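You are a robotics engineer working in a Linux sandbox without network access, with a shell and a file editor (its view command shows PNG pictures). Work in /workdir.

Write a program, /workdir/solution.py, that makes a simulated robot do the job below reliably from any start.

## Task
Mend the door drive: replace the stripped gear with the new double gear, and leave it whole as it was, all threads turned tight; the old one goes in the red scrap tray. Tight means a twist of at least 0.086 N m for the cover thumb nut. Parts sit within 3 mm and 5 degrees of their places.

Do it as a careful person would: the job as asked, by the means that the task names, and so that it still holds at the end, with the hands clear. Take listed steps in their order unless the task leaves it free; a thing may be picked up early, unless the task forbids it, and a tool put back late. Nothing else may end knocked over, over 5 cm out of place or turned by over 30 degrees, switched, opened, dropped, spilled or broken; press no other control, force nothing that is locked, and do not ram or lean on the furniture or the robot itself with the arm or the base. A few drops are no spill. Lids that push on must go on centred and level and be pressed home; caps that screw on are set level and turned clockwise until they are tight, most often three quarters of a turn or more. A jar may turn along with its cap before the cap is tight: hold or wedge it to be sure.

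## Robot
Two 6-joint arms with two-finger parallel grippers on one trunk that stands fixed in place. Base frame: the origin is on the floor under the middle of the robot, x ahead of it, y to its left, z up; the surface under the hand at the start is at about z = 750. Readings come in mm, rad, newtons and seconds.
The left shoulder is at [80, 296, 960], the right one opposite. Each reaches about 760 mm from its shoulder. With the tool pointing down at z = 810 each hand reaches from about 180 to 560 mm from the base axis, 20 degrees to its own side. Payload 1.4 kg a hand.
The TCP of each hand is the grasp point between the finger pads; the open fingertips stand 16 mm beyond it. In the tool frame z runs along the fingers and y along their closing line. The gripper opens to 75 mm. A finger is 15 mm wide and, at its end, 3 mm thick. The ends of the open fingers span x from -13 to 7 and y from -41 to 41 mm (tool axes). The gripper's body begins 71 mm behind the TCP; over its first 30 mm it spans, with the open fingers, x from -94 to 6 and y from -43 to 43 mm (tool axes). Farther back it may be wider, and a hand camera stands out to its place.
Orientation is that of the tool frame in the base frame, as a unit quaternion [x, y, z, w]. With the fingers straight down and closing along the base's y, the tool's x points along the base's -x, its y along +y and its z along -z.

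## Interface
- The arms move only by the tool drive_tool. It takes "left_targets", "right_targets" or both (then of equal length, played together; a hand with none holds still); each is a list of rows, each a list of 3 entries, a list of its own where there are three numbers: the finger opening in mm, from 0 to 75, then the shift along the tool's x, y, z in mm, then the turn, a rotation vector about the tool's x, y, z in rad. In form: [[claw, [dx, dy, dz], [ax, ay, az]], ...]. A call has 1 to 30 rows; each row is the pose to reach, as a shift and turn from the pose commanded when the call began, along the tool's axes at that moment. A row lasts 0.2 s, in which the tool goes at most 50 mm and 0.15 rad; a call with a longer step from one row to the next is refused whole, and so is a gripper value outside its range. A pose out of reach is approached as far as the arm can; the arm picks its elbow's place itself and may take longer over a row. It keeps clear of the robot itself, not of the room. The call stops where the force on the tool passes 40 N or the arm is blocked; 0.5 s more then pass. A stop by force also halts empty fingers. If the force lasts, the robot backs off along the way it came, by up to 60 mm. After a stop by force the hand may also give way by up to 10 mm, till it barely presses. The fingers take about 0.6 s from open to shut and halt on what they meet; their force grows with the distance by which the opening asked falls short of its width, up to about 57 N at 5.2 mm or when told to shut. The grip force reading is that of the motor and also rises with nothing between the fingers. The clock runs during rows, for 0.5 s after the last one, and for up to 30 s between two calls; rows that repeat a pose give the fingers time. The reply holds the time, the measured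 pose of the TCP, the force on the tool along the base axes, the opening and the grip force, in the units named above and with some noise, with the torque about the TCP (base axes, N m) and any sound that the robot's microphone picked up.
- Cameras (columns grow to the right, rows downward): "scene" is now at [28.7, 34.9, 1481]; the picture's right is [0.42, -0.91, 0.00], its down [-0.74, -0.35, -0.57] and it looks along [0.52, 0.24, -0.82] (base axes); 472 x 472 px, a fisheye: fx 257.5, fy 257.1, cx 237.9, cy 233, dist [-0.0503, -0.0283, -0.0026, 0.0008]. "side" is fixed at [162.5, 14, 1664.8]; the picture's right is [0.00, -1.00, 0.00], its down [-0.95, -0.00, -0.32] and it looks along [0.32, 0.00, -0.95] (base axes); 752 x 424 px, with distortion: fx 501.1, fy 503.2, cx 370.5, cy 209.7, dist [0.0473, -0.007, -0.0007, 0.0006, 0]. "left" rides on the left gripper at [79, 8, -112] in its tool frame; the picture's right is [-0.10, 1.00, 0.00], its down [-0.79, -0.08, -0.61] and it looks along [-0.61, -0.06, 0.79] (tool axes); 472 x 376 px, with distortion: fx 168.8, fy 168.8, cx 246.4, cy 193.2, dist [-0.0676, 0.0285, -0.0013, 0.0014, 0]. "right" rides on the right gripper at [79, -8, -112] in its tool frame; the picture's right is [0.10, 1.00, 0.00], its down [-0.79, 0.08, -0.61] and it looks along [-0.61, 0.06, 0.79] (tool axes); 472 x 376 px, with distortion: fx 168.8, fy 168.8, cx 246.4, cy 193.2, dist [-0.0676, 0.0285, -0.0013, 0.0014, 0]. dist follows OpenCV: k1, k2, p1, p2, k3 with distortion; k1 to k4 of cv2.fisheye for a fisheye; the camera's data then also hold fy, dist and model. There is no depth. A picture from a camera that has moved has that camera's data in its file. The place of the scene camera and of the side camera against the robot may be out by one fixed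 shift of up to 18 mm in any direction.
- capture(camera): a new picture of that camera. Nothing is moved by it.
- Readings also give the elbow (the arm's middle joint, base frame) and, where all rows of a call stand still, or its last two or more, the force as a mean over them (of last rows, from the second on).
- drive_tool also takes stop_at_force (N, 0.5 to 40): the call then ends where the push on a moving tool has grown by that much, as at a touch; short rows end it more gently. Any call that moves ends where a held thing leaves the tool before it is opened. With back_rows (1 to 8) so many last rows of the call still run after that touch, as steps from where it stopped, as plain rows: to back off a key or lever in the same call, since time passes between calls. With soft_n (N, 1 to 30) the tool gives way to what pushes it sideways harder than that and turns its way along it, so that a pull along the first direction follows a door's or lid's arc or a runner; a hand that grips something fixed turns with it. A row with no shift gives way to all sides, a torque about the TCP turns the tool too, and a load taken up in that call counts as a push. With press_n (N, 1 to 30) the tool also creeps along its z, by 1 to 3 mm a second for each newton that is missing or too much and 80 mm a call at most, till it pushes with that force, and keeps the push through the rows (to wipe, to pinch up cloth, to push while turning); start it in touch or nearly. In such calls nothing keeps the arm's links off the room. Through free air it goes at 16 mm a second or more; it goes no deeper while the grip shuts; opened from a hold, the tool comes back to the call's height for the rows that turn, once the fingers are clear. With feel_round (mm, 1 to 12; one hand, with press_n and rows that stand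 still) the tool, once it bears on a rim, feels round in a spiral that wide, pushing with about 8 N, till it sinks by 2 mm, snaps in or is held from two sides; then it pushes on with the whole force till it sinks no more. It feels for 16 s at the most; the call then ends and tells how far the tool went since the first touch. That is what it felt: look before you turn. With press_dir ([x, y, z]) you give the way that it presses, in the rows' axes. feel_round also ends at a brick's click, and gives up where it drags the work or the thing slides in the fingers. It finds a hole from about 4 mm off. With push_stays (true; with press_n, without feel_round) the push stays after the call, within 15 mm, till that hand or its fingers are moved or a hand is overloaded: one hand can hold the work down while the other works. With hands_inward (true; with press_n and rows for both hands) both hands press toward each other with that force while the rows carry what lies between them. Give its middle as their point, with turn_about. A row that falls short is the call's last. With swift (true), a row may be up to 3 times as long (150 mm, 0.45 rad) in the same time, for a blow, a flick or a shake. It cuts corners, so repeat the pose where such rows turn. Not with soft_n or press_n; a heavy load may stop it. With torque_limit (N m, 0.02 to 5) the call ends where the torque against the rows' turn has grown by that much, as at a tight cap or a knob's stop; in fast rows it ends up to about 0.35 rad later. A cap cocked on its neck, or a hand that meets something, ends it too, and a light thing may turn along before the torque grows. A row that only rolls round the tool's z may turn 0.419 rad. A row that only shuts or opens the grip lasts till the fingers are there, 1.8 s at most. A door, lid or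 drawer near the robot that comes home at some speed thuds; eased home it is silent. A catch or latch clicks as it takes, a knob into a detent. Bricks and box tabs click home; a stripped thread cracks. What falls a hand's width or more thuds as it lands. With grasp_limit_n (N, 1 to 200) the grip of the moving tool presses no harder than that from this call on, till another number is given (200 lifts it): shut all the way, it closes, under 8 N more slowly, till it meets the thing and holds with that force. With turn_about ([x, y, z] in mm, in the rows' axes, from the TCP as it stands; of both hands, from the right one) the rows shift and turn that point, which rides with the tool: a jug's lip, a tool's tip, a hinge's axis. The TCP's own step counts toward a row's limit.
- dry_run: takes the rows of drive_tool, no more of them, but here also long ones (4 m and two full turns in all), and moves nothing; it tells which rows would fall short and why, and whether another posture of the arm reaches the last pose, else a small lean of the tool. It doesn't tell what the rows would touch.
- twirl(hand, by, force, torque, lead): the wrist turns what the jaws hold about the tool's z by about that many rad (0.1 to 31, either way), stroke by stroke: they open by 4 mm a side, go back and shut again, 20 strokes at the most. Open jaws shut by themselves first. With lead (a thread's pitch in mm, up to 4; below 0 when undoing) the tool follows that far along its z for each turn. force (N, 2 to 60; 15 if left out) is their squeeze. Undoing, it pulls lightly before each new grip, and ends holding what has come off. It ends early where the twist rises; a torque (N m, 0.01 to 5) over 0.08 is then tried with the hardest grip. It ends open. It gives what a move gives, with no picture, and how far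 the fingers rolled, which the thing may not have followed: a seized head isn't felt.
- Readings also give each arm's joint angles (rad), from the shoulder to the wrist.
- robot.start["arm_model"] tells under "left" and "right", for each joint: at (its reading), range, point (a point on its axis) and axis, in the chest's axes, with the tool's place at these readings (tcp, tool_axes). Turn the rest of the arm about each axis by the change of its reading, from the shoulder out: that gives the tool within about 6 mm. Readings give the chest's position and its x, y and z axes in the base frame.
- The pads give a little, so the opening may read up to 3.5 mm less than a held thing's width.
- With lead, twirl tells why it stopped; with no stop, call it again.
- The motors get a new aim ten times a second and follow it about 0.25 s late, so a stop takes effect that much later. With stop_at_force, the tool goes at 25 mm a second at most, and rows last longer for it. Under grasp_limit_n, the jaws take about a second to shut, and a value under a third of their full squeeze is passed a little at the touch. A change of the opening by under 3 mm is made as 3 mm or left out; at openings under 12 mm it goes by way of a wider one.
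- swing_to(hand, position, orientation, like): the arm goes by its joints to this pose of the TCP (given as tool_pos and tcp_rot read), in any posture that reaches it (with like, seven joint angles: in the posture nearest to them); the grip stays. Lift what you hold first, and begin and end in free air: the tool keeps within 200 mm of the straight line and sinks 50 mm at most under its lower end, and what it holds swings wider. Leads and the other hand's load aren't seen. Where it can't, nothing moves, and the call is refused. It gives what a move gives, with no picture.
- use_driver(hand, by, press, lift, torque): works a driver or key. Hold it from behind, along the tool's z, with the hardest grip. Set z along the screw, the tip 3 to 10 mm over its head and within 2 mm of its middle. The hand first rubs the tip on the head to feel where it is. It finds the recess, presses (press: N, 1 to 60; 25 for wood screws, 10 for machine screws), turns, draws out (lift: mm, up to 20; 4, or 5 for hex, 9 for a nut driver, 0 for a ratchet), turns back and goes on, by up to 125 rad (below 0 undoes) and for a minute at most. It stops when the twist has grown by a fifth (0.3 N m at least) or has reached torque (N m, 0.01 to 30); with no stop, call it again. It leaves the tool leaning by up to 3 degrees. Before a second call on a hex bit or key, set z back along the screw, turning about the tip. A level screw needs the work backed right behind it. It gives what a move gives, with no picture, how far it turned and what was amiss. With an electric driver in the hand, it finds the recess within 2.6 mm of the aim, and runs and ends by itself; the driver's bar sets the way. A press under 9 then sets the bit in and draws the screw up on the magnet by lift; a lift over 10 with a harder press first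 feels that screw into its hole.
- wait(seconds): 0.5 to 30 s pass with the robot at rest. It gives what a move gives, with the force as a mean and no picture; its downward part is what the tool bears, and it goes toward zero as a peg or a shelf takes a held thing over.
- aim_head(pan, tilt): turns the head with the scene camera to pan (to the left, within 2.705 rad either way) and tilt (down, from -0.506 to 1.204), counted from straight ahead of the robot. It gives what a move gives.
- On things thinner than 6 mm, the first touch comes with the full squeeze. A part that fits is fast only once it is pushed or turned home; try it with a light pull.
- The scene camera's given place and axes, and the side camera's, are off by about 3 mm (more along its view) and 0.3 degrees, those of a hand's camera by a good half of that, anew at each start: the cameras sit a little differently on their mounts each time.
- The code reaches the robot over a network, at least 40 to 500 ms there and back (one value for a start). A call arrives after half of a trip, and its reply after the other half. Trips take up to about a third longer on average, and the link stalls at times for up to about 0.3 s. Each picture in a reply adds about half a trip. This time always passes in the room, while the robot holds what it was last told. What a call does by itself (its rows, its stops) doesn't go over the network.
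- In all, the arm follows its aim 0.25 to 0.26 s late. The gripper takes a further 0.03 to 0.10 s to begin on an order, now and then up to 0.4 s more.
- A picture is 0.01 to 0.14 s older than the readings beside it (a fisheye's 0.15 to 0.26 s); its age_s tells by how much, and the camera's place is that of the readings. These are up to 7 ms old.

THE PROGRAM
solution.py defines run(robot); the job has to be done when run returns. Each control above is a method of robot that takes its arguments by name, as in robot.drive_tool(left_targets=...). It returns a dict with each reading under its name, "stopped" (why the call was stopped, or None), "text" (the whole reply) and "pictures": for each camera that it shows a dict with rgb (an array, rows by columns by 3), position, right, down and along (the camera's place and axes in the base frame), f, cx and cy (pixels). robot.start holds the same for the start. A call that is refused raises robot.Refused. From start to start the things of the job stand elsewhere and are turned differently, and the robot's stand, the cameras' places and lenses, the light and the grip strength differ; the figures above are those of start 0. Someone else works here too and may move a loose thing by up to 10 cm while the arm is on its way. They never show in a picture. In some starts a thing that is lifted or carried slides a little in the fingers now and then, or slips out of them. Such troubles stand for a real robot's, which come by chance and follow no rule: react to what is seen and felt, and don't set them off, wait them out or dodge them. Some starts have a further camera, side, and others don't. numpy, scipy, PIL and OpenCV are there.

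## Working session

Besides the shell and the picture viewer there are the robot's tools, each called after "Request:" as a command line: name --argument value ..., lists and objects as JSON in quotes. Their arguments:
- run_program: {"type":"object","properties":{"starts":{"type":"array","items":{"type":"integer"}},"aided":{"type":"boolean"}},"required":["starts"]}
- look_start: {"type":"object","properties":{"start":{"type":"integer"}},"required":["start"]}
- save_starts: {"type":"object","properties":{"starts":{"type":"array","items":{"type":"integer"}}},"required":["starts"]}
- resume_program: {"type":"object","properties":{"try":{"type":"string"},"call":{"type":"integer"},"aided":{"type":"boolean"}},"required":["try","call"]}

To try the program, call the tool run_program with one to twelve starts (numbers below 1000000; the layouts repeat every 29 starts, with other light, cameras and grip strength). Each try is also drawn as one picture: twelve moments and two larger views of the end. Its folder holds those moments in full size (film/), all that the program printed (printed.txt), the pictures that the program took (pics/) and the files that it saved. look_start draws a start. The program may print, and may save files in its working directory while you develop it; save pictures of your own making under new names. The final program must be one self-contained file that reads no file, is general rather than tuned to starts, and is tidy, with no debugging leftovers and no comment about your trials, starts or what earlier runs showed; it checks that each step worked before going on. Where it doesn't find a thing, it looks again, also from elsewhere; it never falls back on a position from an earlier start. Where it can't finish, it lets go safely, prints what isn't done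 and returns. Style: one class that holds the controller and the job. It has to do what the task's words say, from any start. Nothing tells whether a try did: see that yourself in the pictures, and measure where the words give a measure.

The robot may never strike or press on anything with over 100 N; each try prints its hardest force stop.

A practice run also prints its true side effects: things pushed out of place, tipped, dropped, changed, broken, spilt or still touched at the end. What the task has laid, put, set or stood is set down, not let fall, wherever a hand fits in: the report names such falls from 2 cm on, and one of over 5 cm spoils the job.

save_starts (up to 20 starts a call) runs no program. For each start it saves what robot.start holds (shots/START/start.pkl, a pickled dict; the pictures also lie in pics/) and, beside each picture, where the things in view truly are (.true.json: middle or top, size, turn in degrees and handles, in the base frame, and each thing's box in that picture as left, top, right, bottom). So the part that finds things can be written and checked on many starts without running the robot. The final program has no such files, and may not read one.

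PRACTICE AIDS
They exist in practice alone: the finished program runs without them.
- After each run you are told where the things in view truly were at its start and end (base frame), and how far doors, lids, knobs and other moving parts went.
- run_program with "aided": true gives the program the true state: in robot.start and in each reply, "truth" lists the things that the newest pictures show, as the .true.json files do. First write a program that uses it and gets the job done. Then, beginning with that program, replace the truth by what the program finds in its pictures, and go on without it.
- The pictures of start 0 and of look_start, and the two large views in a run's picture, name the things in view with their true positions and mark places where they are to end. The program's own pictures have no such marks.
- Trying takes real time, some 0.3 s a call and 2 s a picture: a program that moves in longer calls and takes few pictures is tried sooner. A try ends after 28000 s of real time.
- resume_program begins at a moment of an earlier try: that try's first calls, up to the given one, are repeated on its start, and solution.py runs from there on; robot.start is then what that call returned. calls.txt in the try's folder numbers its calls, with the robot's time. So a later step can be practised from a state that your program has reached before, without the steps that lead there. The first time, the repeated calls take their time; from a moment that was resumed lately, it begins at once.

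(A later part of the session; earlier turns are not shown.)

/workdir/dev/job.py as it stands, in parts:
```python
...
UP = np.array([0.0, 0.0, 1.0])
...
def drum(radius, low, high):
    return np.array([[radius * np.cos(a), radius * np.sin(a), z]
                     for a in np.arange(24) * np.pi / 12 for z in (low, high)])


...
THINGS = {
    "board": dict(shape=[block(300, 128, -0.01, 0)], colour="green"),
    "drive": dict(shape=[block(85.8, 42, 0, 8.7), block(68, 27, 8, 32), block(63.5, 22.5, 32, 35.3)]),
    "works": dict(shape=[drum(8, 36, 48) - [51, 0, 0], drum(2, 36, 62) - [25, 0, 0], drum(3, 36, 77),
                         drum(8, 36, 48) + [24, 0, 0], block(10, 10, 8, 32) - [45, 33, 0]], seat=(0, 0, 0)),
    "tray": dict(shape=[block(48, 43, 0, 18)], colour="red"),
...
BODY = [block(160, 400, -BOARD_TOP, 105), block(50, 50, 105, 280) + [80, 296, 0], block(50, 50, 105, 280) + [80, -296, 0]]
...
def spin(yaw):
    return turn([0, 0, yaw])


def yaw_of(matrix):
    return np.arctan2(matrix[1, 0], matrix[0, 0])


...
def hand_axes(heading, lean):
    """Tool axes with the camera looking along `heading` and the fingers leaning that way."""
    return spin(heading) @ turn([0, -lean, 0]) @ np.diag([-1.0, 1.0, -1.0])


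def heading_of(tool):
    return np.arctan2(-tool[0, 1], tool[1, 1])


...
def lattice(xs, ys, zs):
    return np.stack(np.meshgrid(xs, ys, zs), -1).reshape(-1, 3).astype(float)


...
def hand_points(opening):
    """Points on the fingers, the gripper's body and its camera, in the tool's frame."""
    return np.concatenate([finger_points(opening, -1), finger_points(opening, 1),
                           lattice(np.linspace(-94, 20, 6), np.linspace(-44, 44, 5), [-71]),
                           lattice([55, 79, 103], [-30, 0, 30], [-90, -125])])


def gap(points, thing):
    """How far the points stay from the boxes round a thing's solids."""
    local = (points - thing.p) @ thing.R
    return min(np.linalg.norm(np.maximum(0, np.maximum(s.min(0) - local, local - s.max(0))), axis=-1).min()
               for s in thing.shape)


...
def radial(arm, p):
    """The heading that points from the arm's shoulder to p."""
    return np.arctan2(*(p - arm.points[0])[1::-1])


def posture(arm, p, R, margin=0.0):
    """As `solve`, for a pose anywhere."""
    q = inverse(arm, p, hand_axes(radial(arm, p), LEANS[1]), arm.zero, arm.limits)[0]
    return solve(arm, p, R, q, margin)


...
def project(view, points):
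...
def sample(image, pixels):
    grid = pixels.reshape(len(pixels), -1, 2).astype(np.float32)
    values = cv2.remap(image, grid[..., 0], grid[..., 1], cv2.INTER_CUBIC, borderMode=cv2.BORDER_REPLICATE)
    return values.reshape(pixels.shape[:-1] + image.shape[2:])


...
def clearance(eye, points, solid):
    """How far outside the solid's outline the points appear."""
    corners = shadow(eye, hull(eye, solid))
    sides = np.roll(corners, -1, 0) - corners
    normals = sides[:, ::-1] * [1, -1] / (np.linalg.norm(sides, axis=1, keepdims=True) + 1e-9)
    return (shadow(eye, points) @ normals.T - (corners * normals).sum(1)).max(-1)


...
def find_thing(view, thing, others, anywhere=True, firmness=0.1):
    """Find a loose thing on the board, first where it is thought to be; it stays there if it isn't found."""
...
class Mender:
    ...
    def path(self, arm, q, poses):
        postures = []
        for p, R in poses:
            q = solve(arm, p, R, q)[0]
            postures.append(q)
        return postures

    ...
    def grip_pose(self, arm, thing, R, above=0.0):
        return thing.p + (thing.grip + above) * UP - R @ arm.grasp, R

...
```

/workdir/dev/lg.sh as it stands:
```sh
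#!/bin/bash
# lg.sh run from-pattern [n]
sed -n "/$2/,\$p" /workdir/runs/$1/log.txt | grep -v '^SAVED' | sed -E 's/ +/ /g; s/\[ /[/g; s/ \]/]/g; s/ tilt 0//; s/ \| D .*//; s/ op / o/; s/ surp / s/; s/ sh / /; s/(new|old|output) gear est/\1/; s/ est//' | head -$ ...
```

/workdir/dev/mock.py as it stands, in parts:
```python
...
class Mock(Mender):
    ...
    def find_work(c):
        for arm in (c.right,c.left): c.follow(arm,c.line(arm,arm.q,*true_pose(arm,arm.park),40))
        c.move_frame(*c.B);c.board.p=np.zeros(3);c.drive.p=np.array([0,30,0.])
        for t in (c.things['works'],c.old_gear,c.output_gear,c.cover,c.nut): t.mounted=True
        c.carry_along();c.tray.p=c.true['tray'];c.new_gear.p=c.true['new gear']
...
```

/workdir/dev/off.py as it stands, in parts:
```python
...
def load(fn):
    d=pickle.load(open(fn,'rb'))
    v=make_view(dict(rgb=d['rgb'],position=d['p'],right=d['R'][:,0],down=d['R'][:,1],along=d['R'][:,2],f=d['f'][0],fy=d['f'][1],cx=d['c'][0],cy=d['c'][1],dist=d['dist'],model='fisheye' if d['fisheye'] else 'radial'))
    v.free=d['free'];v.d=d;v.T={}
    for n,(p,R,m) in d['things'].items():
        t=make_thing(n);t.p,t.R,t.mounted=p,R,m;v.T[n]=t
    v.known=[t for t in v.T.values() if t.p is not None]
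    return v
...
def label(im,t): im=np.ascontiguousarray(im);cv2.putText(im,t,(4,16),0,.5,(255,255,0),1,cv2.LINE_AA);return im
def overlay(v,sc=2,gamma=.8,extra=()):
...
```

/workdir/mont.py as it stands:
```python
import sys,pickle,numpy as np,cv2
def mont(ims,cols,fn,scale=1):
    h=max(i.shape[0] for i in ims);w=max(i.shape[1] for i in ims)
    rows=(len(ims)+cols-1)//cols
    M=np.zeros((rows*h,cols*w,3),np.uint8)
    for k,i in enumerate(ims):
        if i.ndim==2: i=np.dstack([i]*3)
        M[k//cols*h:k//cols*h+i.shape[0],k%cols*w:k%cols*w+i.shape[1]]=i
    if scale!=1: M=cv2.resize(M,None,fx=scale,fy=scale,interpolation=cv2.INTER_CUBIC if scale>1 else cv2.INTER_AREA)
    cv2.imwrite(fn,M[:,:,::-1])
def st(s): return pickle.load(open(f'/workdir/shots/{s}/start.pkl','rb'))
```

```bash
cd /workdir/dev; cat > t11.py <<'E'
from off import *
import os
def bore(view,top,r_in=1.8,r_out=(3.3,4.5),span=5):
    step=0.25;k=np.arange(-r_out[1],r_out[1]+.01,step);away=np.hypot(*np.meshgrid(k,k))
    disc,ring=away<r_in,(away>r_out[0])&(away<r_out[1])
    g=np.arange(-span-r_out[1],span+r_out[1]+.01,step)
    pts=lattice(g,g,[0]).reshape(len(g),len(g),3)+top
    light=np.log(sample(view.rgb.sum(-1),project(view,pts)).clip(0)+15).astype(np.float32)
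    sc=cv2.matchTemplate(light,(ring/ring.sum()-disc/disc.sum()).astype(np.float32),cv2.TM_CCORR)
    i=np.unravel_index(sc.argmax(),sc.shape);h=len(k)//2
    return pts[i[0]+h,i[1]+h],sc.max(),light
if __name__=='__main__':
  ims=[]
  for run in sorted(glob.glob('/workdir/runs/01[4-7]_*')):
    last=None;row=''
    for fn in sorted(glob.glob(run+'/views/*thread_on*'))+[None]:
        v=load(fn) if fn else None;name=v and v.d['held']
        if name!=last:
            if row: print(os.path.basename(run)[:3],os.path.basename(run)[9:],last[:3],row[:170])
            row='';last=name;cnt=0
        if not name or name=='output gear': continue
        d=v.d;P,yaw,tilt=d['truth'][name];P=P-d['truth']['drive'][0]*[1,1,0]+d['things']['drive'][0]
        t=v.T[name];H=np.concatenate(t.shape)[:,2].max();cnt+=1
        if cnt>6: continue
        top=np.r_[t.p[:2],P[2]+H]
        b,s,l=bore(v,top,*((1.2,(2.5,4)) if 'gear' in name else (1.8,(3.3,4.5))))
        row+=' (%.1f,%.1f|%.2f)'%(*(b-P)[:2],s)
        if cnt==3: ims.append(label(cv2.cvtColor(cv2.resize(cv2.normalize(l,None,0,255,cv2.NORM_MINMAX).astype(np.uint8),(200,200)),cv2.COLOR_GRAY2RGB),os.path.basename(run)[9:]+name[:3]))
  mont(ims,6,'/workdir/v/a.png')
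E
python t11.py
```

```text
014 1 new  (-2.2,-7.5|0.64) (-1.6,-6.7|0.69) (-2.1,-6.1|0.56) (-2.2,-5.9|0.50) (-2.1,-6.2|0.71) (-0.8,-6.0|0.40)
014 10 new  (0.4,-0.5|0.83) (-0.1,-0.3|1.11) (0.3,-5.0|0.83) (0.4,-0.7|1.14) (0.3,-0.7|1.11) (0.2,-0.9|1.15)
014 10 cov  (0.2,-1.2|0.77) (-0.8,-1.7|0.85) (-1.0,1.9|0.74) (-3.3,2.9|0.67) (-2.9,1.1|0.57) (-2.6,1.3|0.80)
014 18 new  (-10.9,-9.2|0.67) (-11.1,-8.8|0.62) (-10.8,-8.7|0.66) (-10.6,-8.6|0.58) (-10.5,-8.4|0.51) (-11.0,-8.9|0.52)
014 28 new  (1.1,-1.0|1.03) (-0.1,-0.6|0.96) (-1.0,-1.3|1.16) (-1.3,-0.9|1.07) (-1.1,-1.2|0.88) (0.7,-1.8|1.05)
014 3 new  (2.2,-3.1|0.99) (2.1,-3.4|0.77) (-0.4,-1.8|0.76) (-0.1,-2.7|0.72) (2.1,-2.8|0.70) (2.1,-2.6|0.64)
014 5 new  (1.8,-2.3|1.04) (0.8,-2.5|1.05) (0.7,-2.3|0.72) (0.8,-1.6|0.87) (0.4,-1.8|0.89) (1.6,-2.1|0.78)
014 9 new  (1.5,-2.4|0.98) (1.6,-2.9|0.76) (1.4,-2.7|0.83) (0.8,-2.8|0.86) (1.2,-2.9|1.05) (0.3,-2.5|1.07)
017 19 new  (0.9,-1.0|0.94) (0.2,-1.0|0.77) (1.2,-0.8|0.74) (-0.1,-0.8|0.77)
017 19 cov  (1.8,-3.8|0.35) (0.8,-1.3|0.80) (1.2,-1.6|0.72) (1.3,-1.2|0.80) (0.8,-1.5|0.77) (0.6,-1.4|0.73)
017 4 new  (-0.5,-1.3|1.09) (0.7,-0.9|0.88) (0.8,-1.7|1.06) (-1.5,-1.3|0.82) (-6.5,-3.5|0.66) (-4.6,-4.4|0.79)
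017 4 cov  (1.1,-3.7|0.77) (0.9,-2.9|0.66) (1.4,-3.3|0.53) (1.1,-2.2|0.61) (0.7,-4.5|0.58)
017 4 nut  (0.8,-1.3|0.67) (1.3,-1.1|1.22) (0.5,-0.8|1.76) (0.9,-0.8|1.78) (1.0,-0.4|1.63) (0.7,-0.7|1.57)
017 8 new  (1.4,-1.8|0.68) (0.2,-2.8|0.66) (1.4,-1.3|0.71) (1.3,-1.5|0.72) (1.2,-2.7|0.71)
017 8 cov  (0.5,-3.8|0.48) (0.4,-2.8|0.48) (1.2,-2.7|0.58) (0.4,-4.1|0.50)
017 8 nut  (0.8,-1.2|1.17) (1.0,-1.1|1.24) (1.2,-1.0|1.36) (0.3,-0.5|1.16) (0.7,-1.2|1.44)
```

View /workdir/v/a.png

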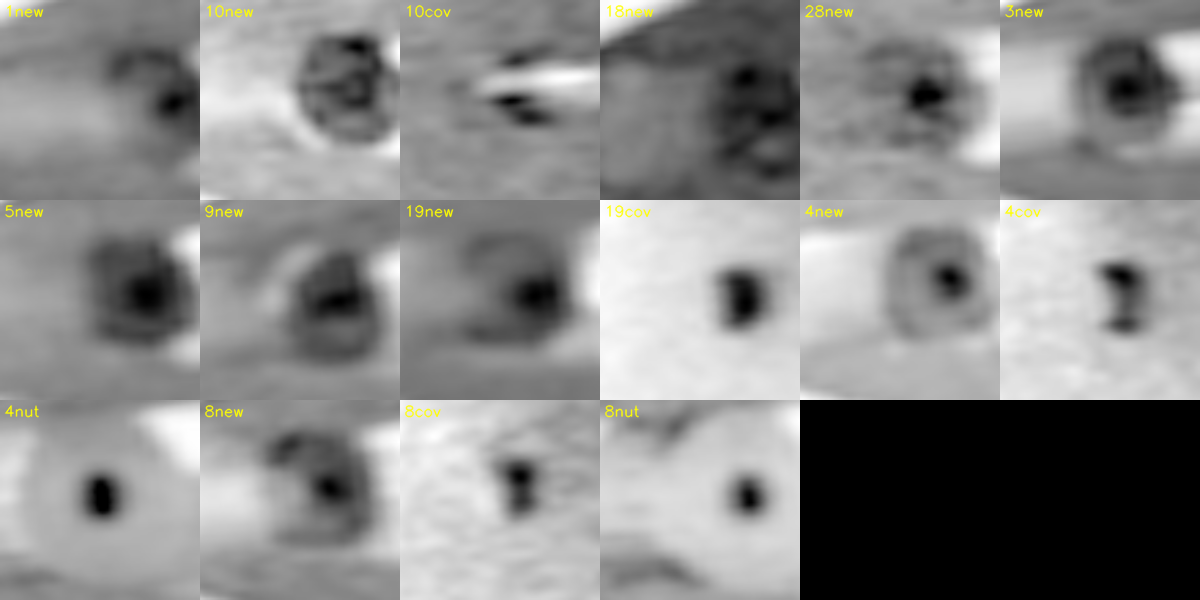

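```bash
cd /workdir/dev; cat > t12.py <<'E'
from off import *
import os
for run in sorted(glob.glob('/workdir/runs/01[4-7]_*')):
    last=None;E=[];row=''
    for fn in sorted(glob.glob(run+'/views/*'))+[None]:
        if fn and 'head' in fn: continue
        d=pickle.load(open(fn,'rb')) if fn else {};name=d.get('held')
        if name!=last:
            if len(E)>2: row+=' | %s %s'%(last[:3],np.round(np.median(E[:8],0),1))
            E=[];last=name;hold=d.get('hold')
        if not name or 'thread_on' not in fn: continue
        tool=d['R']@d['eye'][1].T;p=d['p']-tool@d['eye'][0]
        P,yaw,tilt=d['truth'][name];P=P-d['truth']['drive'][0]*[1,1,0]+d['things']['drive'][0]
        E.append(P-(p+tool@hold[0]))
    if row: print(os.path.basename(run)[:3],os.path.basename(run)[9:],row)
E
python t12.py | sed -E 's/ +/ /g'
```

```text
014 1 | new [ 4.8 2.7 -6.3] | new [ 1.8 -0.5 0.4] | out [-0.1 1.8 0.6]
014 10 | new [ 4.6 -0.2 -3.3] | new [ 3. -0.6 -1.4] | out [ 1.2 -0.3 0.2] | cov [ 3.2 -0.6 -3.2] | cov [-0.9 -1.6 3.5]
014 18 | new [ 5.8 3.8 -8.1] | new [ 1.6 -0.6 0.6] | out [-0.6 3.2 1. ] | out [-0.9 3.6 0.9] | out [-0.3 2.8 0.9]
014 28 | new [ 3.7 0.9 -1.2] | new [ 2.4 1.6 -1.3] | out [ 0.9 0.5 -1.6]
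014 3 | new [ 2.9 1.2 -0.6] | new [ 3.3 0.5 -1.3]
014 5 | new [ 3.5 1.6 -1.8] | new [1.6 2.4 0.4] | out [ 1.9 2. -2.3]
014 9 | new [ 3.4 2.7 -2.2] | out [-0.8 2.5 0.8] | out [-0.1 2. 0.3]
017 19 | new [ 2.7 0.5 -1.5] | out [-0.5 2. 1.1] | cov [ 3.3 1.4 -4. ] | cov [ 0.8 0.3 -2.6]
017 4 | new [ 4.8 -0.2 -3.3] | new [ 2.5 1. -2.2] | out [0. 1.7 0.4] | cov [ 1.7 1.3 -0.1] | nut [-0.9 0.5 0.5]
017 8 | new [ 2.1 0.8 -1.6] | out [-0.1 1.7 0.4] | cov [1.4 0.9 0.2] | nut [ 3.5 0.8 -2.6]
```

```bash
cd /workdir/dev; cat > t13.py <<'E'
from off import *
import os
for run in sorted(glob.glob('/workdir/runs/01[4-7]_*')):
    last=None;E=[];row='';M={}
    for fn in sorted(glob.glob(run+'/views/*'))+[None]:
        if fn and 'head' in fn: continue
        d=pickle.load(open(fn,'rb')) if fn else {};name=d.get('held')
        if name!=last:
            if len(E)>2: row+=' | %s hy %.1f e %.1f sum %.1f'%(last[:3],hold[0][1],np.median(E[:8],0)[1],hold[0][1]+np.median(E[:8],0)[1])
            E=[];last=name;hold=d.get('hold')
        if name and 'draw_off' in fn and name not in M: M[name]=round(float(hold[0][1]),1)
        if not name or 'thread_on' not in fn: continue
        tool=d['R']@d['eye'][1].T;p=d['p']-tool@d['eye'][0]
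        P,yaw,tilt=d['truth'][name];P=P-d['truth']['drive'][0]*[1,1,0]+d['things']['drive'][0]
        E.append(P-(p+tool@hold[0]))
    if row: print(os.path.basename(run)[:3],os.path.basename(run)[9:],list(M.values()),row)
E
python t13.py | sed -E 's/ +/ /g'
```

```text
014 1 [-0.0, 0.5, 0.9, 0.4] | new hy -1.1 e 2.7 sum 1.6 | new hy 1.2 e -0.5 sum 0.7 | out hy -0.2 e 1.8 sum 1.5
014 10 [1.8, 1.7, 2.4, 2.4] | new hy 2.3 e -0.2 sum 2.1 | new hy 2.6 e -0.6 sum 2.0 | out hy 2.5 e -0.3 sum 2.2 | cov hy 2.5 e -0.6 sum 1.9 | cov hy 1.5 e -1.6 sum -0.1
014 18 [3.4, -2.0, -2.4, -2.8] | new hy -5.0 e 3.8 sum -1.3 | new hy -1.2 e -0.6 sum -1.8 | out hy -4.3 e 3.2 sum -1.1 | out hy -4.6 e 3.6 sum -1.0 | out hy -4.0 e 2.8 sum -1.2
014 28 [1.3, 1.7, 1.0, 1.4] | new hy 1.2 e 0.9 sum 2.1 | new hy 1.5 e 1.6 sum 3.1 | out hy 2.4 e 0.5 sum 2.9
014 3 [-0.3, 0.8, 1.8, 1.3] | new hy 1.2 e 1.2 sum 2.4 | new hy 1.8 e 0.5 sum 2.3
014 5 [-0.5, 0.0, 0.0, 0.5] | new hy -0.3 e 1.6 sum 1.3 | new hy -1.2 e 2.4 sum 1.2 | out hy -0.6 e 2.0 sum 1.5
014 9 [-1.9, -1.5, -1.1, -1.3] | new hy -3.1 e 2.7 sum -0.4 | out hy -3.7 e 2.5 sum -1.2 | out hy -3.3 e 2.0 sum -1.3
017 19 [1.2, 2.3, 3.0, 3.0] | new hy 2.6 e 0.5 sum 3.1 | out hy 2.1 e 2.0 sum 4.1 | cov hy 1.9 e 1.4 sum 3.3 | cov hy 2.4 e 0.3 sum 2.7
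017 4 [-2.4, -2.4, -1.6, -2.1, -1.5] | new hy -1.5 e -0.2 sum -1.7 | new hy -2.2 e 1.0 sum -1.2 | out hy -2.5 e 1.7 sum -0.8 | cov hy -2.9 e 1.3 sum -1.6 | nut hy -2.5 e 0.5 sum -2.0
017 8 [0.0, 0.2, 0.7, 0.5] | new hy 0.4 e 0.8 sum 1.2 | out hy -0.2 e 1.7 sum 1.5 | cov hy 0.2 e 0.9 sum 1.1 | nut hy 0.1 e 0.8 sum 0.9
```

```bash
cd /workdir/dev; cat > t14.py <<'E'
from off import *
import os
S=[]
for run in sorted(glob.glob('/workdir/runs/01[4-7]_*')):
    last=None;E=[];g=None
    for fn in sorted(glob.glob(run+'/views/*'))+[None]:
        if fn and 'head' in fn: continue
        d=pickle.load(open(fn,'rb')) if fn else {};name=d.get('held')
        if name!=last:
            if len(E)>2: S.append((os.path.basename(run),last,ref,np.median(E[:5],0)))
            E=[];last=name;ref=g
        if not name: g=fn
        if not name or 'thread_on' not in fn: continue
        tool=d['R']@d['eye'][1].T;p=d['p']-tool@d['eye'][0]
        P,yaw,tilt=d['truth'][name];P=P-d['truth']['drive'][0]*[1,1,0]+d['things']['drive'][0]
        E.append(tool.T@(P-p))
pickle.dump(S,open('holds.pkl','wb'))
def err(s,**kw):
    run,name,ref,h=s;v=load(ref);d=v.d;t=v.T[name];vars(t).update(kw)
    tool=d['R']@d['eye'][1].T;p=d['p']-tool@d['eye'][0];P=p+tool@h
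    ok=find_thing(v,t,[o for o in v.known if o.name not in(name,'board')],False,0.3)
    hd=spin(heading_of(tool));e=hd.T@(P-t.p)
    return '(%.1f,%.1f)'%(e[0]+.8*e[2],e[2]) if ok else 'x'
for name,opts in {'new gear':[(21.2,3),(21.2,1.5),(21.5,1.5),(21.2,0),(21.5,0)],'output gear':[(18.9,3),(18.9,2.5)]}.items():
    ss=[s for s in S if s[1]==name];print([s[0][2]+'_'+s[0][9:]+os.path.basename(s[2])[4:8] for s in ss])
    for r,l in opts: print(name,r,l,' '.join(err(s,faces=[drum(r,l,5)]) for s in ss))
for name in('cover','nut'):
    ss=[s for s in S if s[1]==name];print(name,[s[0][2]+'_'+s[0][9:] for s in ss],' '.join(err(s) for s in ss))
E
python t14.py
```

```text
['4_1_gra', '4_1_gra', '4_10_gra', '4_10_gra', '4_18_gra', '4_18_gra', '4_28_gra', '4_28_gra', '4_3_gra', '4_3_gra', '4_5_gra', '4_5_gra', '4_9_gra', '7_19_gra', '7_4_gra', '7_4_gra', '7_8_gra']
new gear 21.2 3 (-0.7,-6.6) (1.3,0.6) (0.7,-2.6) (1.0,-1.2) (-0.5,-8.5) (1.0,-0.4) (2.1,-0.1) (0.5,-2.0) (1.6,-0.5) (1.6,-0.7) (0.9,-1.5) (1.0,-0.4) (0.9,-1.8) (1.5,-1.4) (1.9,-3.5) (0.9,-1.3) (0.9,-1.4)
new gear 21.2 1.5 (-1.7,-6.4) (0.3,0.2) (-0.3,-2.9) (0.1,-1.2) (-1.3,-8.4) (0.0,-0.8) (1.1,-0.5) (-0.5,-2.1) (0.6,-0.6) (0.5,-1.2) (-0.0,-1.7) (0.0,-0.8) (-0.2,-2.2) (0.5,-1.5) (1.0,-3.4) (-0.1,-1.6) (-0.1,-1.5)
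new gear 21.5 1.5 (-1.9,-6.3) (0.0,1.1) (-0.6,-2.1) (-0.2,-0.3) (-1.6,-8.3) (-0.3,0.0) (0.8,0.3) (-0.7,-0.9) (0.4,0.6) (0.3,-0.2) (-0.3,-0.6) (-0.3,0.1) (-0.4,-1.3) (0.3,-0.4) (0.7,-3.2) (-0.4,-0.6) (-0.3,-0.4)
new gear 21.2 0 (-2.6,-6.3) (-0.7,-0.2) (-1.3,-3.3) (-0.9,-1.5) (-2.3,-8.2) (-0.9,-1.2) (0.0,-0.9) (-1.5,-2.1) (-0.4,-0.7) (-0.5,-1.5) (-1.0,-1.9) (-1.0,-1.2) (-1.2,-2.6) (-0.4,-1.7) (-0.0,-3.1) (-1.2,-2.1) (-1.0,-1.7)
new gear 21.5 0 (-2.9,-6.3) (-1.0,0.7) (-1.6,-2.6) (-1.2,-0.5) (-2.4,-8.2) (-1.2,-0.3) (-0.3,-0.1) (-1.7,-1.0) (-0.6,0.4) (-0.7,-0.5) (-1.2,-1.0) (-1.3,-0.3) (-1.5,-1.6) (-0.7,-0.6) (-0.3,-3.0) (-1.4,-1.1) (-1.3,-0.8)
['4_1_gra', '4_10_gra', '4_18_gra', '4_18_gra', '4_18_gra', '4_28_gra', '4_5_gra', '4_9_gra', '4_9_gra', '7_19_gra', '7_4_gra', '7_8_gra']
output gear 18.9 3 (-0.1,0.4) (0.7,0.0) (-0.2,1.5) (-0.1,0.6) (-0.0,0.4) (-0.2,-1.3) (-0.3,-1.5) (0.2,0.9) (0.1,0.8) (0.6,0.9) (0.3,0.8) (0.1,0.7)
output gear 18.9 2.5 (-0.5,0.2) (0.4,0.0) (-0.5,1.5) (-0.4,0.7) (-0.4,0.3) (-0.6,-1.2) (-0.7,-1.6) (-0.2,0.8) (-0.3,0.7) (0.2,0.8) (-0.0,0.7) (-0.2,0.6)
cover ['4_10', '4_10', '7_19', '7_19', '7_4', '7_8'] (0.5,0.3) (2.7,3.5) (-0.1,-4.3) (-1.3,-2.5) (1.6,0.0) x
nut ['7_4', '7_8'] (-0.5,-0.2) x
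```

```bash
cd /workdir; dev/lg.sh 017_start17 '== fit the new' 14 200; cd dev; python - <<'E'
from off import *
fs=[f for f in sorted(glob.glob('/workdir/runs/017_start17/views/*')) if 160<int(f.split('/')[-1][:4])<176]
print([f.split('/')[-1] for f in fs])
ims=[]
for f in fs:
    if 'head' in f: continue
    v=load(f);ims.append(label(overlay(v,2,.8,['new gear'] if v.T['new gear'].p is not None else []),f.split('/')[-1]))
mont(ims[-3:][:2],2,'/workdir/v/a.png')
E
```

```text
===== fit the new gear
167 302s close_in G [-180.3 -25. 46.5] h 0.61 s[-3.1 0.7 1.2] 0.50 0.95 o31.5 | new [-175.1 -24. -0.] 0.0 true [-176.1 -24.7 -0.5] 15
 spot False new [-175.1 -24. -0.] 0.0 true [-176.1 -24.7 -0.5] 15 
 spot True new [-175.5 -24.6 -0.] 0.0 true [-176.1 -24.7 -0.5] 15 
171 316s overlook G [-177.2 -27.3 97.8] h -0.00 s[-0.5 -0.7 -0.8] 0.79 0.98 o31.5 | new [-175.5 -24.6 -0.] 0.0 true [-176.1 -24.7 -0.5] 15
 spot True new [-177.8 -24.3 -0.] 0.0 true [-176.1 -24.7 -0.5] 15 
174 325s close_in G [-180.2 -25.5 45.3] h 0.61 s[-0.6 0.7 0.2] 0.47 1.00 o31.5 | new [-177.8 -24.3 -0.] 0.0 true [-176.1 -24.7 -0.5] 15
 spot False new [-177.8 -24.3 -0.] 0.0 true [-176.1 -24.7 -0.5] 15 
 spot True new [-175.5 -24.6 -0.] 0.0 true [-176.1 -24.7 -0.5] 15 
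178 338s overlook G [-176.7 -25.6 97.5] h -0.00 s[-0.2 0.9 -0.5] 0.80 0.97 o31.5 | new [-175.5 -24.6 -0.] 0.0 true [-176.1 -24.7 -0.5] 15
 spot True new [-177.7 -23.5 -0.] 0.0 true [-176.1 -24.7 -0.5] 15 
181 347s close_in G [-180.2 -25.3 45.3] h 0.61 s[0. -0.9 0.1] 0.47 0.95 o31.5 | new [-177.7 -23.5 -0.] 0.0 true [-176.1 -24.7 -0.5] 15
 spot False new [-177.7 -23.5 -0.] 0.0 true [-176.1 -24.7 -0.5] 15 
 spot True new [-175.5 -24.6 -0.] 0.0 true [-176.1 -24.7 -0.5] 15 
['0165_lay_aside.pkl', '0167_close_in.pkl', '0169_head.pkl', '0171_overlook.pkl', '0174_close_in.pkl']
```

View /workdir/v/a.png

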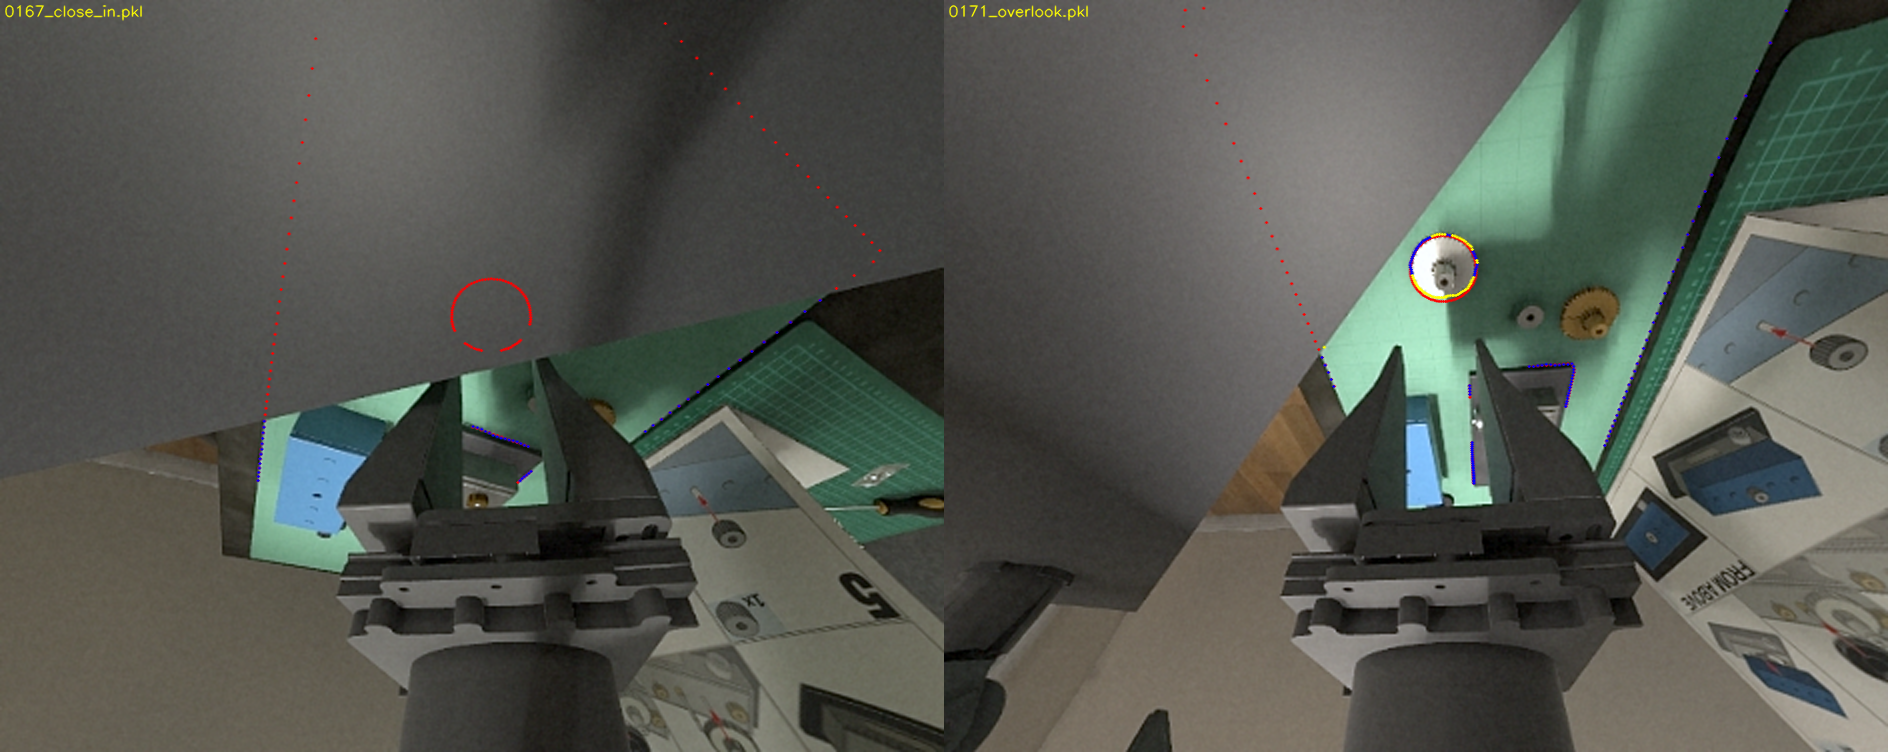

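```bash
cd /workdir/dev; cat mock.py; ls ../shots | wc -l; python - <<'E'
import json,glob,numpy as np
o=[]
for s in range(29):
    for f in sorted(glob.glob(f'/workdir/shots/{s}/pics/*.true.json')):
        t=json.load(open(f));t=t if isinstance(t,list) else t.get('things',t)
        g=[x for x in t if x['name']=='double gear']
        if g: o.append((g[0]['centre'][0],g[0]['centre'][1],s));break
print(sorted(o))
E
```

```text
import sys,time,traceback;sys.path.insert(0,'/workdir/dev');sys.path.insert(0,'/workdir')
from job import *
from mont import st
from t_scene import truth
np.set_printoptions(precision=1,suppress=True,linewidth=200)
class Robot:
    class Refused(Exception): pass
    def __init__(s,n):
        s.start=st(n);s.t=0;s.calls=0;s.short=[];s.minroom={}
    def reply(s):
        r={'stopped':None,'text':''}
        for a in (s.c.left,s.c.right):
            q=s.q[a.name];p,R,_=forward(a,q);j=np.zeros(7);j[JOINTS]=q
            r[a.name+'_tool_pos']=s.c.frame@p+s.c.origin;r[a.name+'_tcp_rot']=Rotation.from_matrix(s.c.frame@R).as_quat();r[a.name+'_joint angles']=j
            r[a.name+'_opening']=s.op[a.name];r[a.name+'_ft_torque']=np.array([0,0,s.c.tq]);r[a.name+'_contact_force']=np.array([0,0,10.*(a.held is not None and (p+R@a.hold[0])[2]<0)])
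        return r
    def drive_tool(s,**k):
        s.calls+=1
        for a in (s.c.left,s.c.right):
            rows=k.get(a.name+'_targets')
            if not rows: continue
            assert 1<=len(rows)<=30
            p0,R0,_=forward(a,s.q[a.name]);ld,lr=np.zeros(3),np.eye(3)
            for claw,d,r in rows:
                assert 0<=claw<=75 and np.linalg.norm(d-ld)<50 and np.linalg.norm(turn_of(turn(r)@lr.T))<.15,(claw,d-ld,np.linalg.norm(turn_of(turn(r)@lr.T)))
                ld,lr=np.array(d),turn(r)
                s.q[a.name],miss=inverse(a,p0+R0@d,R0@turn(r),s.q[a.name],a.limits+[[-.04],[.04]])
                if miss>1: s.short.append((s.c.step,round(miss,1)))
                s.op[a.name]=claw if claw else s.c.width
                if s.c.board.p is not None:
                    p,R,_=forward(a,s.q[a.name]);pts=hand_points(s.op[a.name])@R.T+p
                    for t in s.c.known(a.held,s.c.target):
                        g=gap(pts,t) if t.name!='board' else pts[:,2].min()
                        key=(s.c.step[:18],t.name);s.minroom[key]=min(s.minroom.get(key,99),g)
                    key=(s.c.step[:18],'leaflet');s.minroom[key]=min(s.minroom.get(key,99),.8*(140+.7*pts[:,2]-pts[:,1]).min())
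            s.t+=.2*len(rows)+.8
        return s.reply()
    def wait(s,seconds): s.t+=seconds+.6;return s.reply()
    def aim_head(s,**k): pass
class Mock(Mender):
    tq=0;width=0;step='';target=None;turns=0
    def __init__(c,n):
        r=Robot(n);r.c=c;super().__init__(r);r.q={a.name:a.q for a in(c.left,c.right)};r.op={'left':75,'right':75}
        T=truth(n);b=T['drive board'];c.B=(np.array(b['centre'])+[0,0,4-758],spin(np.radians(b['yaw'])))
        c.true={'tray':np.array([205,62,0.]),'new gear':((np.array(T['double gear']['centre'])-b['centre'])@c.B[1])*[1,1,0]};c.notes=[]
    def find_work(c):
        for arm in (c.right,c.left): c.follow(arm,c.line(arm,arm.q,*true_pose(arm,arm.park),40))
        c.move_frame(*c.B);c.board.p=np.zeros(3);c.drive.p=np.array([0,30,0.])
        for t in (c.things['works'],c.old_gear,c.output_gear,c.cover,c.nut): t.mounted=True
        c.carry_along();c.tray.p=c.true['tray'];c.new_gear.p=c.true['new gear']
    def look(c,arm,in_touch=False): c.robot.t+=.2;c.carry_along();return SimpleNamespace(placed=True)
    def head_view(c): return SimpleNamespace()
    def snap(c,arm): return SimpleNamespace()
    def take_stock(c): pass
    def gauge_hold(c,*a): return np.zeros(3)
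    def spot(c,view,thing,*a,**k): return True
    def check_hold(c,*a,**k): return True
    def squeeze(c,arm,f): c.width=c.target.width;super().squeeze(arm,f)
    def close_in(c,arm,thing,R):
        c.target=thing;c.notes.append('%s h%.1f l%.0f'%(thing.name[:3],heading_of(R),np.degrees(np.arccos(-R[2,2]))));return super().close_in(arm,thing,R)
    def set_down(c,arm,place,yaw,*a): c.notes.append('@%.0f,%.0f'%tuple(place[:2]));return super().set_down(arm,place,yaw,*a)
    def turn_nut(c,arm,a,b,*x,**k):
        c.turns+=b-a
        if c.step.startswith('screw') and c.turns<0: c.tq=.25
        return super().turn_nut(arm,a,b,*x,**k)
    def rise(c,arm,by):
        if by==10 and c.turns<6*2*np.pi: by=1
        return super().rise(arm,by)
    def steps(c):
        def w(n,f):
            def g(): c.step=n;f()
            return g
        return [(n,w(n,f)) for n,f in super().steps()]
if __name__=='__main__':
    import io,contextlib
    for n in map(int,sys.argv[1:]):
        t0=time.time();c=Mock(n);o=io.StringIO()
        with contextlib.redirect_stdout(o):
            try: c.run()
            except Exception: print('Stopped',traceback.format_exc())
        r=c.robot;txt=o.getvalue()
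        print(n,'t %.0f calls %d cpu %.0f'%(r.t,r.calls,time.time()-t0),'new',c.true['new gear'][:2],' '.join(c.notes))
        if 'Stopped' in txt: print('   ',txt[txt.index('Stopped'):][:1500])
        if r.short: print('    short',{k:max(m for a,m in r.short if a==k) for k,_ in r.short})
        print('    room',{k:round(float(v),1) for k,v in r.minroom.items() if v<6 and k[1] not in('board','works','drive') and not(k[0] in('take off the nut','screw the nut tigh','take off the cover','fit the cover') and k[1] in('cover','old gear','output gear','new gear') and c.things[k[1]].mounted)},flush=True)
32
[(204.0, 183.0, 20), (208.0, 160.0, 17), (254.0, 217.0, 2), (268.0, 196.0, 12), (271.0, 195.0, 8), (273.0, 297.0, 1), (274.0, 113.0, 27), (287.0, 270.0, 11), (288.0, 204.0, 21), (302.0, 135.0, 28), (311.0, 188.0, 15), (329.0, 267.0, 6), (330.0, -10.0, 10), (334.0, 246.0, 24), (337.0, 158.0, 7), (339.0, 206.0, 25), (339.0, 255.0, 0), (347.0, 190.0, 5), (348.0, 51.0, 9), (384.0, 183.0, 14), (393.0, 205.0, 23), (399.0, 167.0, 4), (412.0, 202.0, 19), (418.0, 132.0, 13), (431.0, 218.0, 22), (433.0, 180.0, 3), (439.0, 58.0, 26), (542.0, 173.0, 18), (602.0, 88.0, 16)]
```

```bash
cd /workdir/dev; cat > t15.py <<'E'
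from mock import *
for n in (17,20,2):
    c=Mock(n);c.find_work();arm=c.left;t=c.new_gear;ahead=radial(arm,t.p);print(n,t.p,'ahead %.2f'%ahead,'base yaw',yaw_of(c.body.R))
    base=BODY[0]@c.body.R.T+c.body.p;base[:,2]=base[:,2].clip(0)
    for lean in np.radians([0,6,12,19,26]):
        row=''
        for h in ahead+np.arange(-2,2.1,0.4):
            p,R=c.grip_pose(arm,t,hand_axes(h,lean));q,miss=posture(arm,p,R,.04)
            off=gap(hand_points(32)@R.T+p,c.body)
            vis=min(clearance(p+a*UP+R@arm.eye,drum(21,5,5)+t.p,base).min() for a in(0,27))
            row+=' %5.1f:%s%3.0f/%4.0f'%(h,' ' if miss<.3 else 'x',off,vis)
        print('%2.0f'%np.degrees(lean),row)
E
python t15.py
```

```text
17 [-176.1  -24.7    0. ] ahead 0.03 base yaw 0.7853981633974483
 0   -2.0:   0/  23  -1.6:   0/  24  -1.2:   0/  25  -0.8:   2/  26  -0.4:   0/  27   0.0:   2/  14   0.4:  12/ -40   0.8:  15/ -63   1.2:   9/ -50   1.6:   1/  -4   2.0:   0/  27
 6   -2.0:   0/  23  -1.6:   0/  23  -1.2:   0/  25  -0.8:   2/  26  -0.4:   0/  27   0.0:   0/ -24   0.4:   3/-105   0.8:   3/-137   1.2:   2/-116   1.6:   0/ -44   2.0:   0/  28
12   -2.0:x  0/  22  -1.6:   0/  23  -1.2:   0/  24  -0.8:   2/  26  -0.4:   0/  27   0.0:   0/-101   0.4:   0/-241   0.8:   0/-296   1.2:   0/-257   1.6:   0/-129   2.0:x  0/  28
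19   -2.0:x  4/  21  -1.6:   0/  22  -1.2:   0/  24  -0.8:   2/  26  -0.4:   0/  28   0.0:   0/-662   0.4:   0/-1265   0.8:   0/-1495   1.2:   0/-1316   1.6:   0/-757   2.0:x  0/  28
26   -2.0:x 12/  19  -1.6:   4/  21  -1.2:   3/  23  -0.8:   1/  25  -0.4:   0/  28   0.0:   0/-3571   0.4:   0/-6313   0.8:   0/-7343   1.2:   0/-6498   1.6:   0/-3912   2.0:x  0/   7
20 [-195.2  -11.3    0. ] ahead 0.10 base yaw 0.7853981633974483
 0   -1.9:   0/  19  -1.5:   0/  20  -1.1:   0/  21  -0.7:   0/  22  -0.3:   0/  23   0.1:   0/ -15   0.5:   5/ -63   0.9:  15/ -79   1.3:   3/ -59   1.7:   0/  -8   2.1:   0/  23
 6   -1.9:   0/  19  -1.5:   0/  20  -1.1:   0/  21  -0.7:   0/  22  -0.3:   0/  24   0.1:   0/ -62   0.5:   1/-134   0.9:   3/-157   1.3:   0/-125   1.7:   0/ -45   2.1:   0/  23
12   -1.9:   0/  18  -1.5:   0/  19  -1.1:   0/  20  -0.7:   0/  22  -0.3:   0/  24   0.1:   0/-162   0.5:   0/-288   0.9:   0/-325   1.3:   0/-267   1.7:   0/-124   2.1:   0/  23
19   -1.9:x  0/  17  -1.5:   0/  18  -1.1:   0/  20  -0.7:   0/  22  -0.3:   0/ -62   0.1:   0/-908   0.5:   0/-1452   0.9:   0/-1606   1.3:   0/-1347   1.7:   0/-716   2.1:x  0/  24
26   -1.9:x  6/  15  -1.5:   0/  17  -1.1:   0/  19  -0.7:   0/  22  -0.3:   0/-780   0.1:   0/-4605   0.5:   0/-7048   0.9:   0/-7724   1.3:   0/-6525   1.7:   0/-3641   2.1:x  0/  24
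2 [-183.8   48.1    0. ] ahead 0.38 base yaw 0.7853981633974483
 0   -1.6:   0/  70  -1.2:  15/  71  -0.8:  46/  72  -0.4:  32/  73  -0.0:  15/  74   0.4:  15/  75   0.8:  15/  75   1.2:  15/  75   1.6:  15/  74   2.0:  31/  73   2.4:  46/  72
 6   -1.6:   6/  69  -1.2:  20/  70  -0.8:  46/  72  -0.4:  25/  73  -0.0:   3/  74   0.4:   3/  75   0.8:   3/  75   1.2:   3/  75   1.6:   3/  75   2.0:  24/  74   2.4:  47/  72
12   -1.6:x 17/  69  -1.2:  27/  70  -0.8:  47/  72  -0.4:  22/  73  -0.0:   0/  75   0.4:   0/  76   0.8:   0/  11   1.2:   0/  41   1.6:   0/  75   2.0:  21/  74   2.4:x 47/  72
19   -1.6:x 29/  68  -1.2:  36/  69  -0.8:  48/  71  -0.4:  17/  74  -0.0:   0/  75   0.4:   0/-190   0.8:   0/-512   1.2:   0/-357   1.6:   0/  76   2.0:  16/  74   2.4:x 48/  72
26   -1.6:x 41/  66  -1.2:  44/  68  -0.8:  48/  71  -0.4:  11/  74  -0.0:   0/  76   0.4:   0/-1736   0.8:   0/-2968   1.2:   0/-2339   1.6:   0/  54   2.0:  10/  74   2.4:x 48/  72
```

```bash
cd /workdir/dev; cat > t16.py <<'E'
from off import *
import os
for run in sorted(glob.glob('/workdir/runs/01[4-7]_*')):
    row=''
    for fn in sorted(glob.glob(run+'/views/*thread_on*')):
        d=pickle.load(open(fn,'rb'))
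        if d['held']!='new gear': continue
        P,yaw,tilt=d['truth']['new gear'];D,dy,_=d['truth']['drive'];o=spin(np.radians(dy)).T@(P-D)+[25,0,0]
        if P[2]>75: row+=' ||';continue
        row+=' %.1f,%.0f,%.0f%s'%(o[0],o[1],P[2]-.5,'t%d'%tilt if tilt>2 else '')
    if row: print(os.path.basename(run)[:3],os.path.basename(run)[9:],row[:420])
E
python t16.py
```

```text
014 1  || 3.8,3,62 3.1,5,61 3.8,4,61 3.8,4,61 3.1,4,61 3.8,3,61 3.8,3,61 3.8,3,61 3.8,1,61t3 4.5,1,61t3 3.8,1,61t3 3.8,1,61t3 4.5,2,61t4 3.8,3,61t4 3.8,3,61t4 || 0.3,-1,68 3.1,1,61 -0.5,0,56
014 10  || 3.8,0,67 4.5,4,61 3.8,1,61 3.8,0,61 3.8,-1,61 3.8,-1,61 3.8,0,61 3.8,0,61 3.8,-1,61 3.8,-1,61 3.8,-1,61 3.8,-1,61 3.8,0,61 3.8,0,61 4.5,1,61t3 || 2.4,-3,67 3.8,-1,62 3.1,1,61 3.1,-1,61 3.8,0,61 3.1,1,61 2.4,0,61 2.4,0,61 0.3,-1,55
014 18  -1.2,-2,68t4 3.1,-1,62t4 3.8,4,61t3 3.8,4,61t3 3.8,4,61t3 4.5,5,61t3 3.8,4,61t3 4.5,5,61t3 4.5,5,61t4 4.5,5,61t4 3.8,4,61t4 4.5,4,61t4 4.5,4,61t4 4.5,4,61t5 4.5,4,61t5 4.5,4,61t6 || 1.7,-2,69 1.7,-2,62 1.7,-1,62 0.3,-1,57
014 28  || 3.8,0,66 3.8,3,62 1.7,1,62 3.8,1,66 2.4,1,66t3 3.1,1,62 3.1,1,66t3 2.4,1,66t3 2.4,1,65t4 2.4,1,65t4 2.4,1,65t5 2.4,1,65t5 3.1,1,65t5 2.4,1,65t5 2.4,1,65t5 || 3.1,-1,66 2.4,4,61 2.4,3,61 1.7,1,61 2.4,1,61 -0.5,0,54
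014 3  || 2.0,1,67 1.0,-1,62 4.0,4,66 3.0,2,62 3.0,1,66 3.0,2,66 3.0,2,66t3 3.0,2,65t4 3.0,0,62t3 3.0,0,65t5 3.0,0,65t6 2.0,0,64t6 2.0,0,64t7 2.0,0,64t7 2.0,0,64t7 || 3.0,-1,67 3.0,0,61 4.0,2,62 3.0,1,61 2.0,0,61 3.0,1,61 3.0,0,61 4.0,1,66 3.0,-1,66 3.0,-1,66t3 3.0,0,65t4 3.0,0,65t6 3.0,-2,64t6 3.0,-2,64t7 2.0,-2,64t8
014 5  || 3.8,1,66 2.4,6,61 3.8,3,66 3.1,2,62 3.1,1,66 3.1,1,66t3 3.1,1,65t4 3.1,1,65t5 3.1,1,65t6 2.4,1,64t7 2.4,0,64t8 1.7,1,64t9 1.7,1,63t10 2.4,1,63t11 2.4,1,71t11 || 1.7,2,70 1.7,4,61 -0.5,3,61 -0.5,3,61 3.1,4,61 3.1,4,61 2.4,3,61 2.4,3,61 3.1,2,61 3.1,2,61 0.3,1,57
014 9  || 1.7,4,67 1.7,5,61 3.1,5,61 3.8,3,61 4.5,2,61 2.4,1,61 1.0,3,61 4.5,4,61 3.8,3,61 0.3,1,53
017 19  || 3.0,0,67 1.0,2,61 0.0,0,51
017 4  || 1.7,-1,64 3.1,4,61 2.4,0,65t6 1.7,-2,64t12 0.3,-4,63t26 || 1.0,0,66 2.4,4,61 -1.9,1,62 -0.5,0,52
017 8  || 1.7,1,66 3.1,2,61 -1.2,1,61 -0.5,0,53
```

```bash
cd /workdir/dev; cat > t16.py <<'E'
from off import *
import os
name=sys.argv[1];seat=np.array(THINGS[name]['seat'])*[1,1,0]
for run in sorted(glob.glob('/workdir/runs/'+sys.argv[2])):
    row=''
    for fn in sorted(glob.glob(run+'/views/*thread_on*')+glob.glob(run+'/views/*work_home*')):
        d=pickle.load(open(fn,'rb'))
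        if d['held']!=name: continue
        P,yaw,tilt=d['truth'][name];D,dy,_=d['truth']['drive'];o=spin(np.radians(dy)).T@(P-D)-seat
        if P[2]>THINGS[name]['perch']+13: row+=' ||';continue
        if 'thread' in fn and P[2]>THINGS[name]['perch']-2 and len(sys.argv)<4: row+='.';continue
        row+=' %s%.1f,%.1f,%.0f%s'%('W' if 'work' in fn else '',o[0],o[1],P[2],'t%d'%tilt if tilt>1 else '')
    if row: print(os.path.basename(run)[:3],os.path.basename(run)[9:],row[:420])
E
python t16.py 'output gear' '01[4-7]_*';python t16.py 'new gear' '01[4-7]_*'; python - <<'E'
from off import *
for r,ns in (('017_start4',range(273,280)),('017_start19',range(216,224))):
    m=pickle.load(open(f'/workdir/runs/{r}/moves.pkl','rb'))
    for x in m:
        if x[0] in ns: print(x[0],x[2],x[3],len(x[6]),'F',x[8],'T',x[9],x[10],x[11])
E
```

```text
014 1  ||...... W0.0,0.0,74t2 W0.0,0.0,54t2 W0.0,0.0,43t2
014 10  ||.. W0.0,0.0,72 W0.0,0.0,54 W0.0,0.0,43
014 18  ||............................. ||............................. ||...................... W0.0,0.0,68t2 W0.0,0.0,53t2 W0.0,0.0,43t2
014 28  ||... W0.0,0.0,68 W0.0,0.0,67 W0.0,0.0,43t2
014 5  ||... W-0.7,0.7,67 W0.0,0.0,60 W0.0,0.0,43 W0.0,0.0,43 W0.7,0.7,43 W0.7,0.7,43 W0.7,0.7,43 W0.0,0.0,43 W0.0,0.0,43
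014 9  ||.......................... ||............. W-0.7,-0.7,71 W-0.7,-0.7,67 W-0.7,-0.7,67 W0.0,0.0,43
017 19  ||...... W0.0,0.0,67 W0.0,0.0,67 W0.0,0.0,43t2
017 4  ||.... W-0.7,0.7,67 W-0.7,0.7,67 W-0.7,0.7,43
017 8  ||...... W0.0,0.0,67t2 W0.0,0.0,53 W0.0,0.0,43
014 1  ||............... ||.. W-0.5,0.0,56 W-0.5,0.0,46 W-0.5,0.0,36
014 10  ||............... ||........ W0.3,-0.7,56 W0.3,-0.7,46 W-0.5,0.0,36
014 18 ................ ||... W0.3,-0.7,58 W0.3,-0.7,48 W-0.5,0.0,36
014 28  ||............... ||..... W-0.5,0.0,54 W-0.5,0.0,44 W-0.5,0.0,36
014 3  ||............... ||...............
014 5  ||............... ||.......... W0.3,0.7,58t2 W0.3,0.7,48t2 W0.3,0.7,36t2
014 9  ||......... W0.3,0.7,54t2 W0.3,0.7,44 W0.3,0.7,36 W1.0,0.0,36 W1.0,0.0,36 W-0.5,0.0,36 W-0.5,0.0,36 W-0.5,0.0,36 W0.3,-0.7,36
017 19  ||.. W0.0,0.0,52 W0.0,0.0,44 W0.0,0.0,36
017 4  ||..... W-1.2,-3.5,64t28 W-1.2,-3.5,64t29 W-1.2,-3.5,64t29 W-1.9,-2.8,64t29 W-1.9,-2.8,62t29 W-2.6,-3.5,62t29 W-3.3,-2.8,62t29 W-2.6,-3.5,62t28 W-4.0,-2.1,62t29 W-4.0,-3.5,62t28 W-6.1,0.0,62t28 ||... W-0.5,0.0,52 W-0.5,0.0,46 W-0.5,0.0,36
017 8  ||... W-0.5,0.0,54 W0.3,-0.7,46 W0.3,-0.7,36
274 thread_on put_on 5 F [-8.9, 6.3, -2.0] T [-0.04, -0.03, -0.04] 57.5 12.4
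276 follow move 5 F [3.0, -2.4, 9.1] T [0.09, 0.01, 0.02] 57.9 12.4
278 follow move 14 F [0.4, -1.0, 5.1] T [0.07, 0.04, 0.0] 57.9 12.4
217 thread_on put_on 5 F [2.5, -2.1, 2.1] T [0.06, 0.04, -0.03] 52.9 13.0
218 press_on thread_on 2 F [1.1, -0.1, 3.6] T [-0.01, 0.04, -0.02] 52.4 13.0
220 follow move 5 F [3.9, -2.3, 9.1] T [-0.02, 0.0, 0.04] 53.3 13.0
222 follow move 14 F [2.0, -0.7, 4.3] T [0.04, 0.09, -0.01] 53.4 13.0
```

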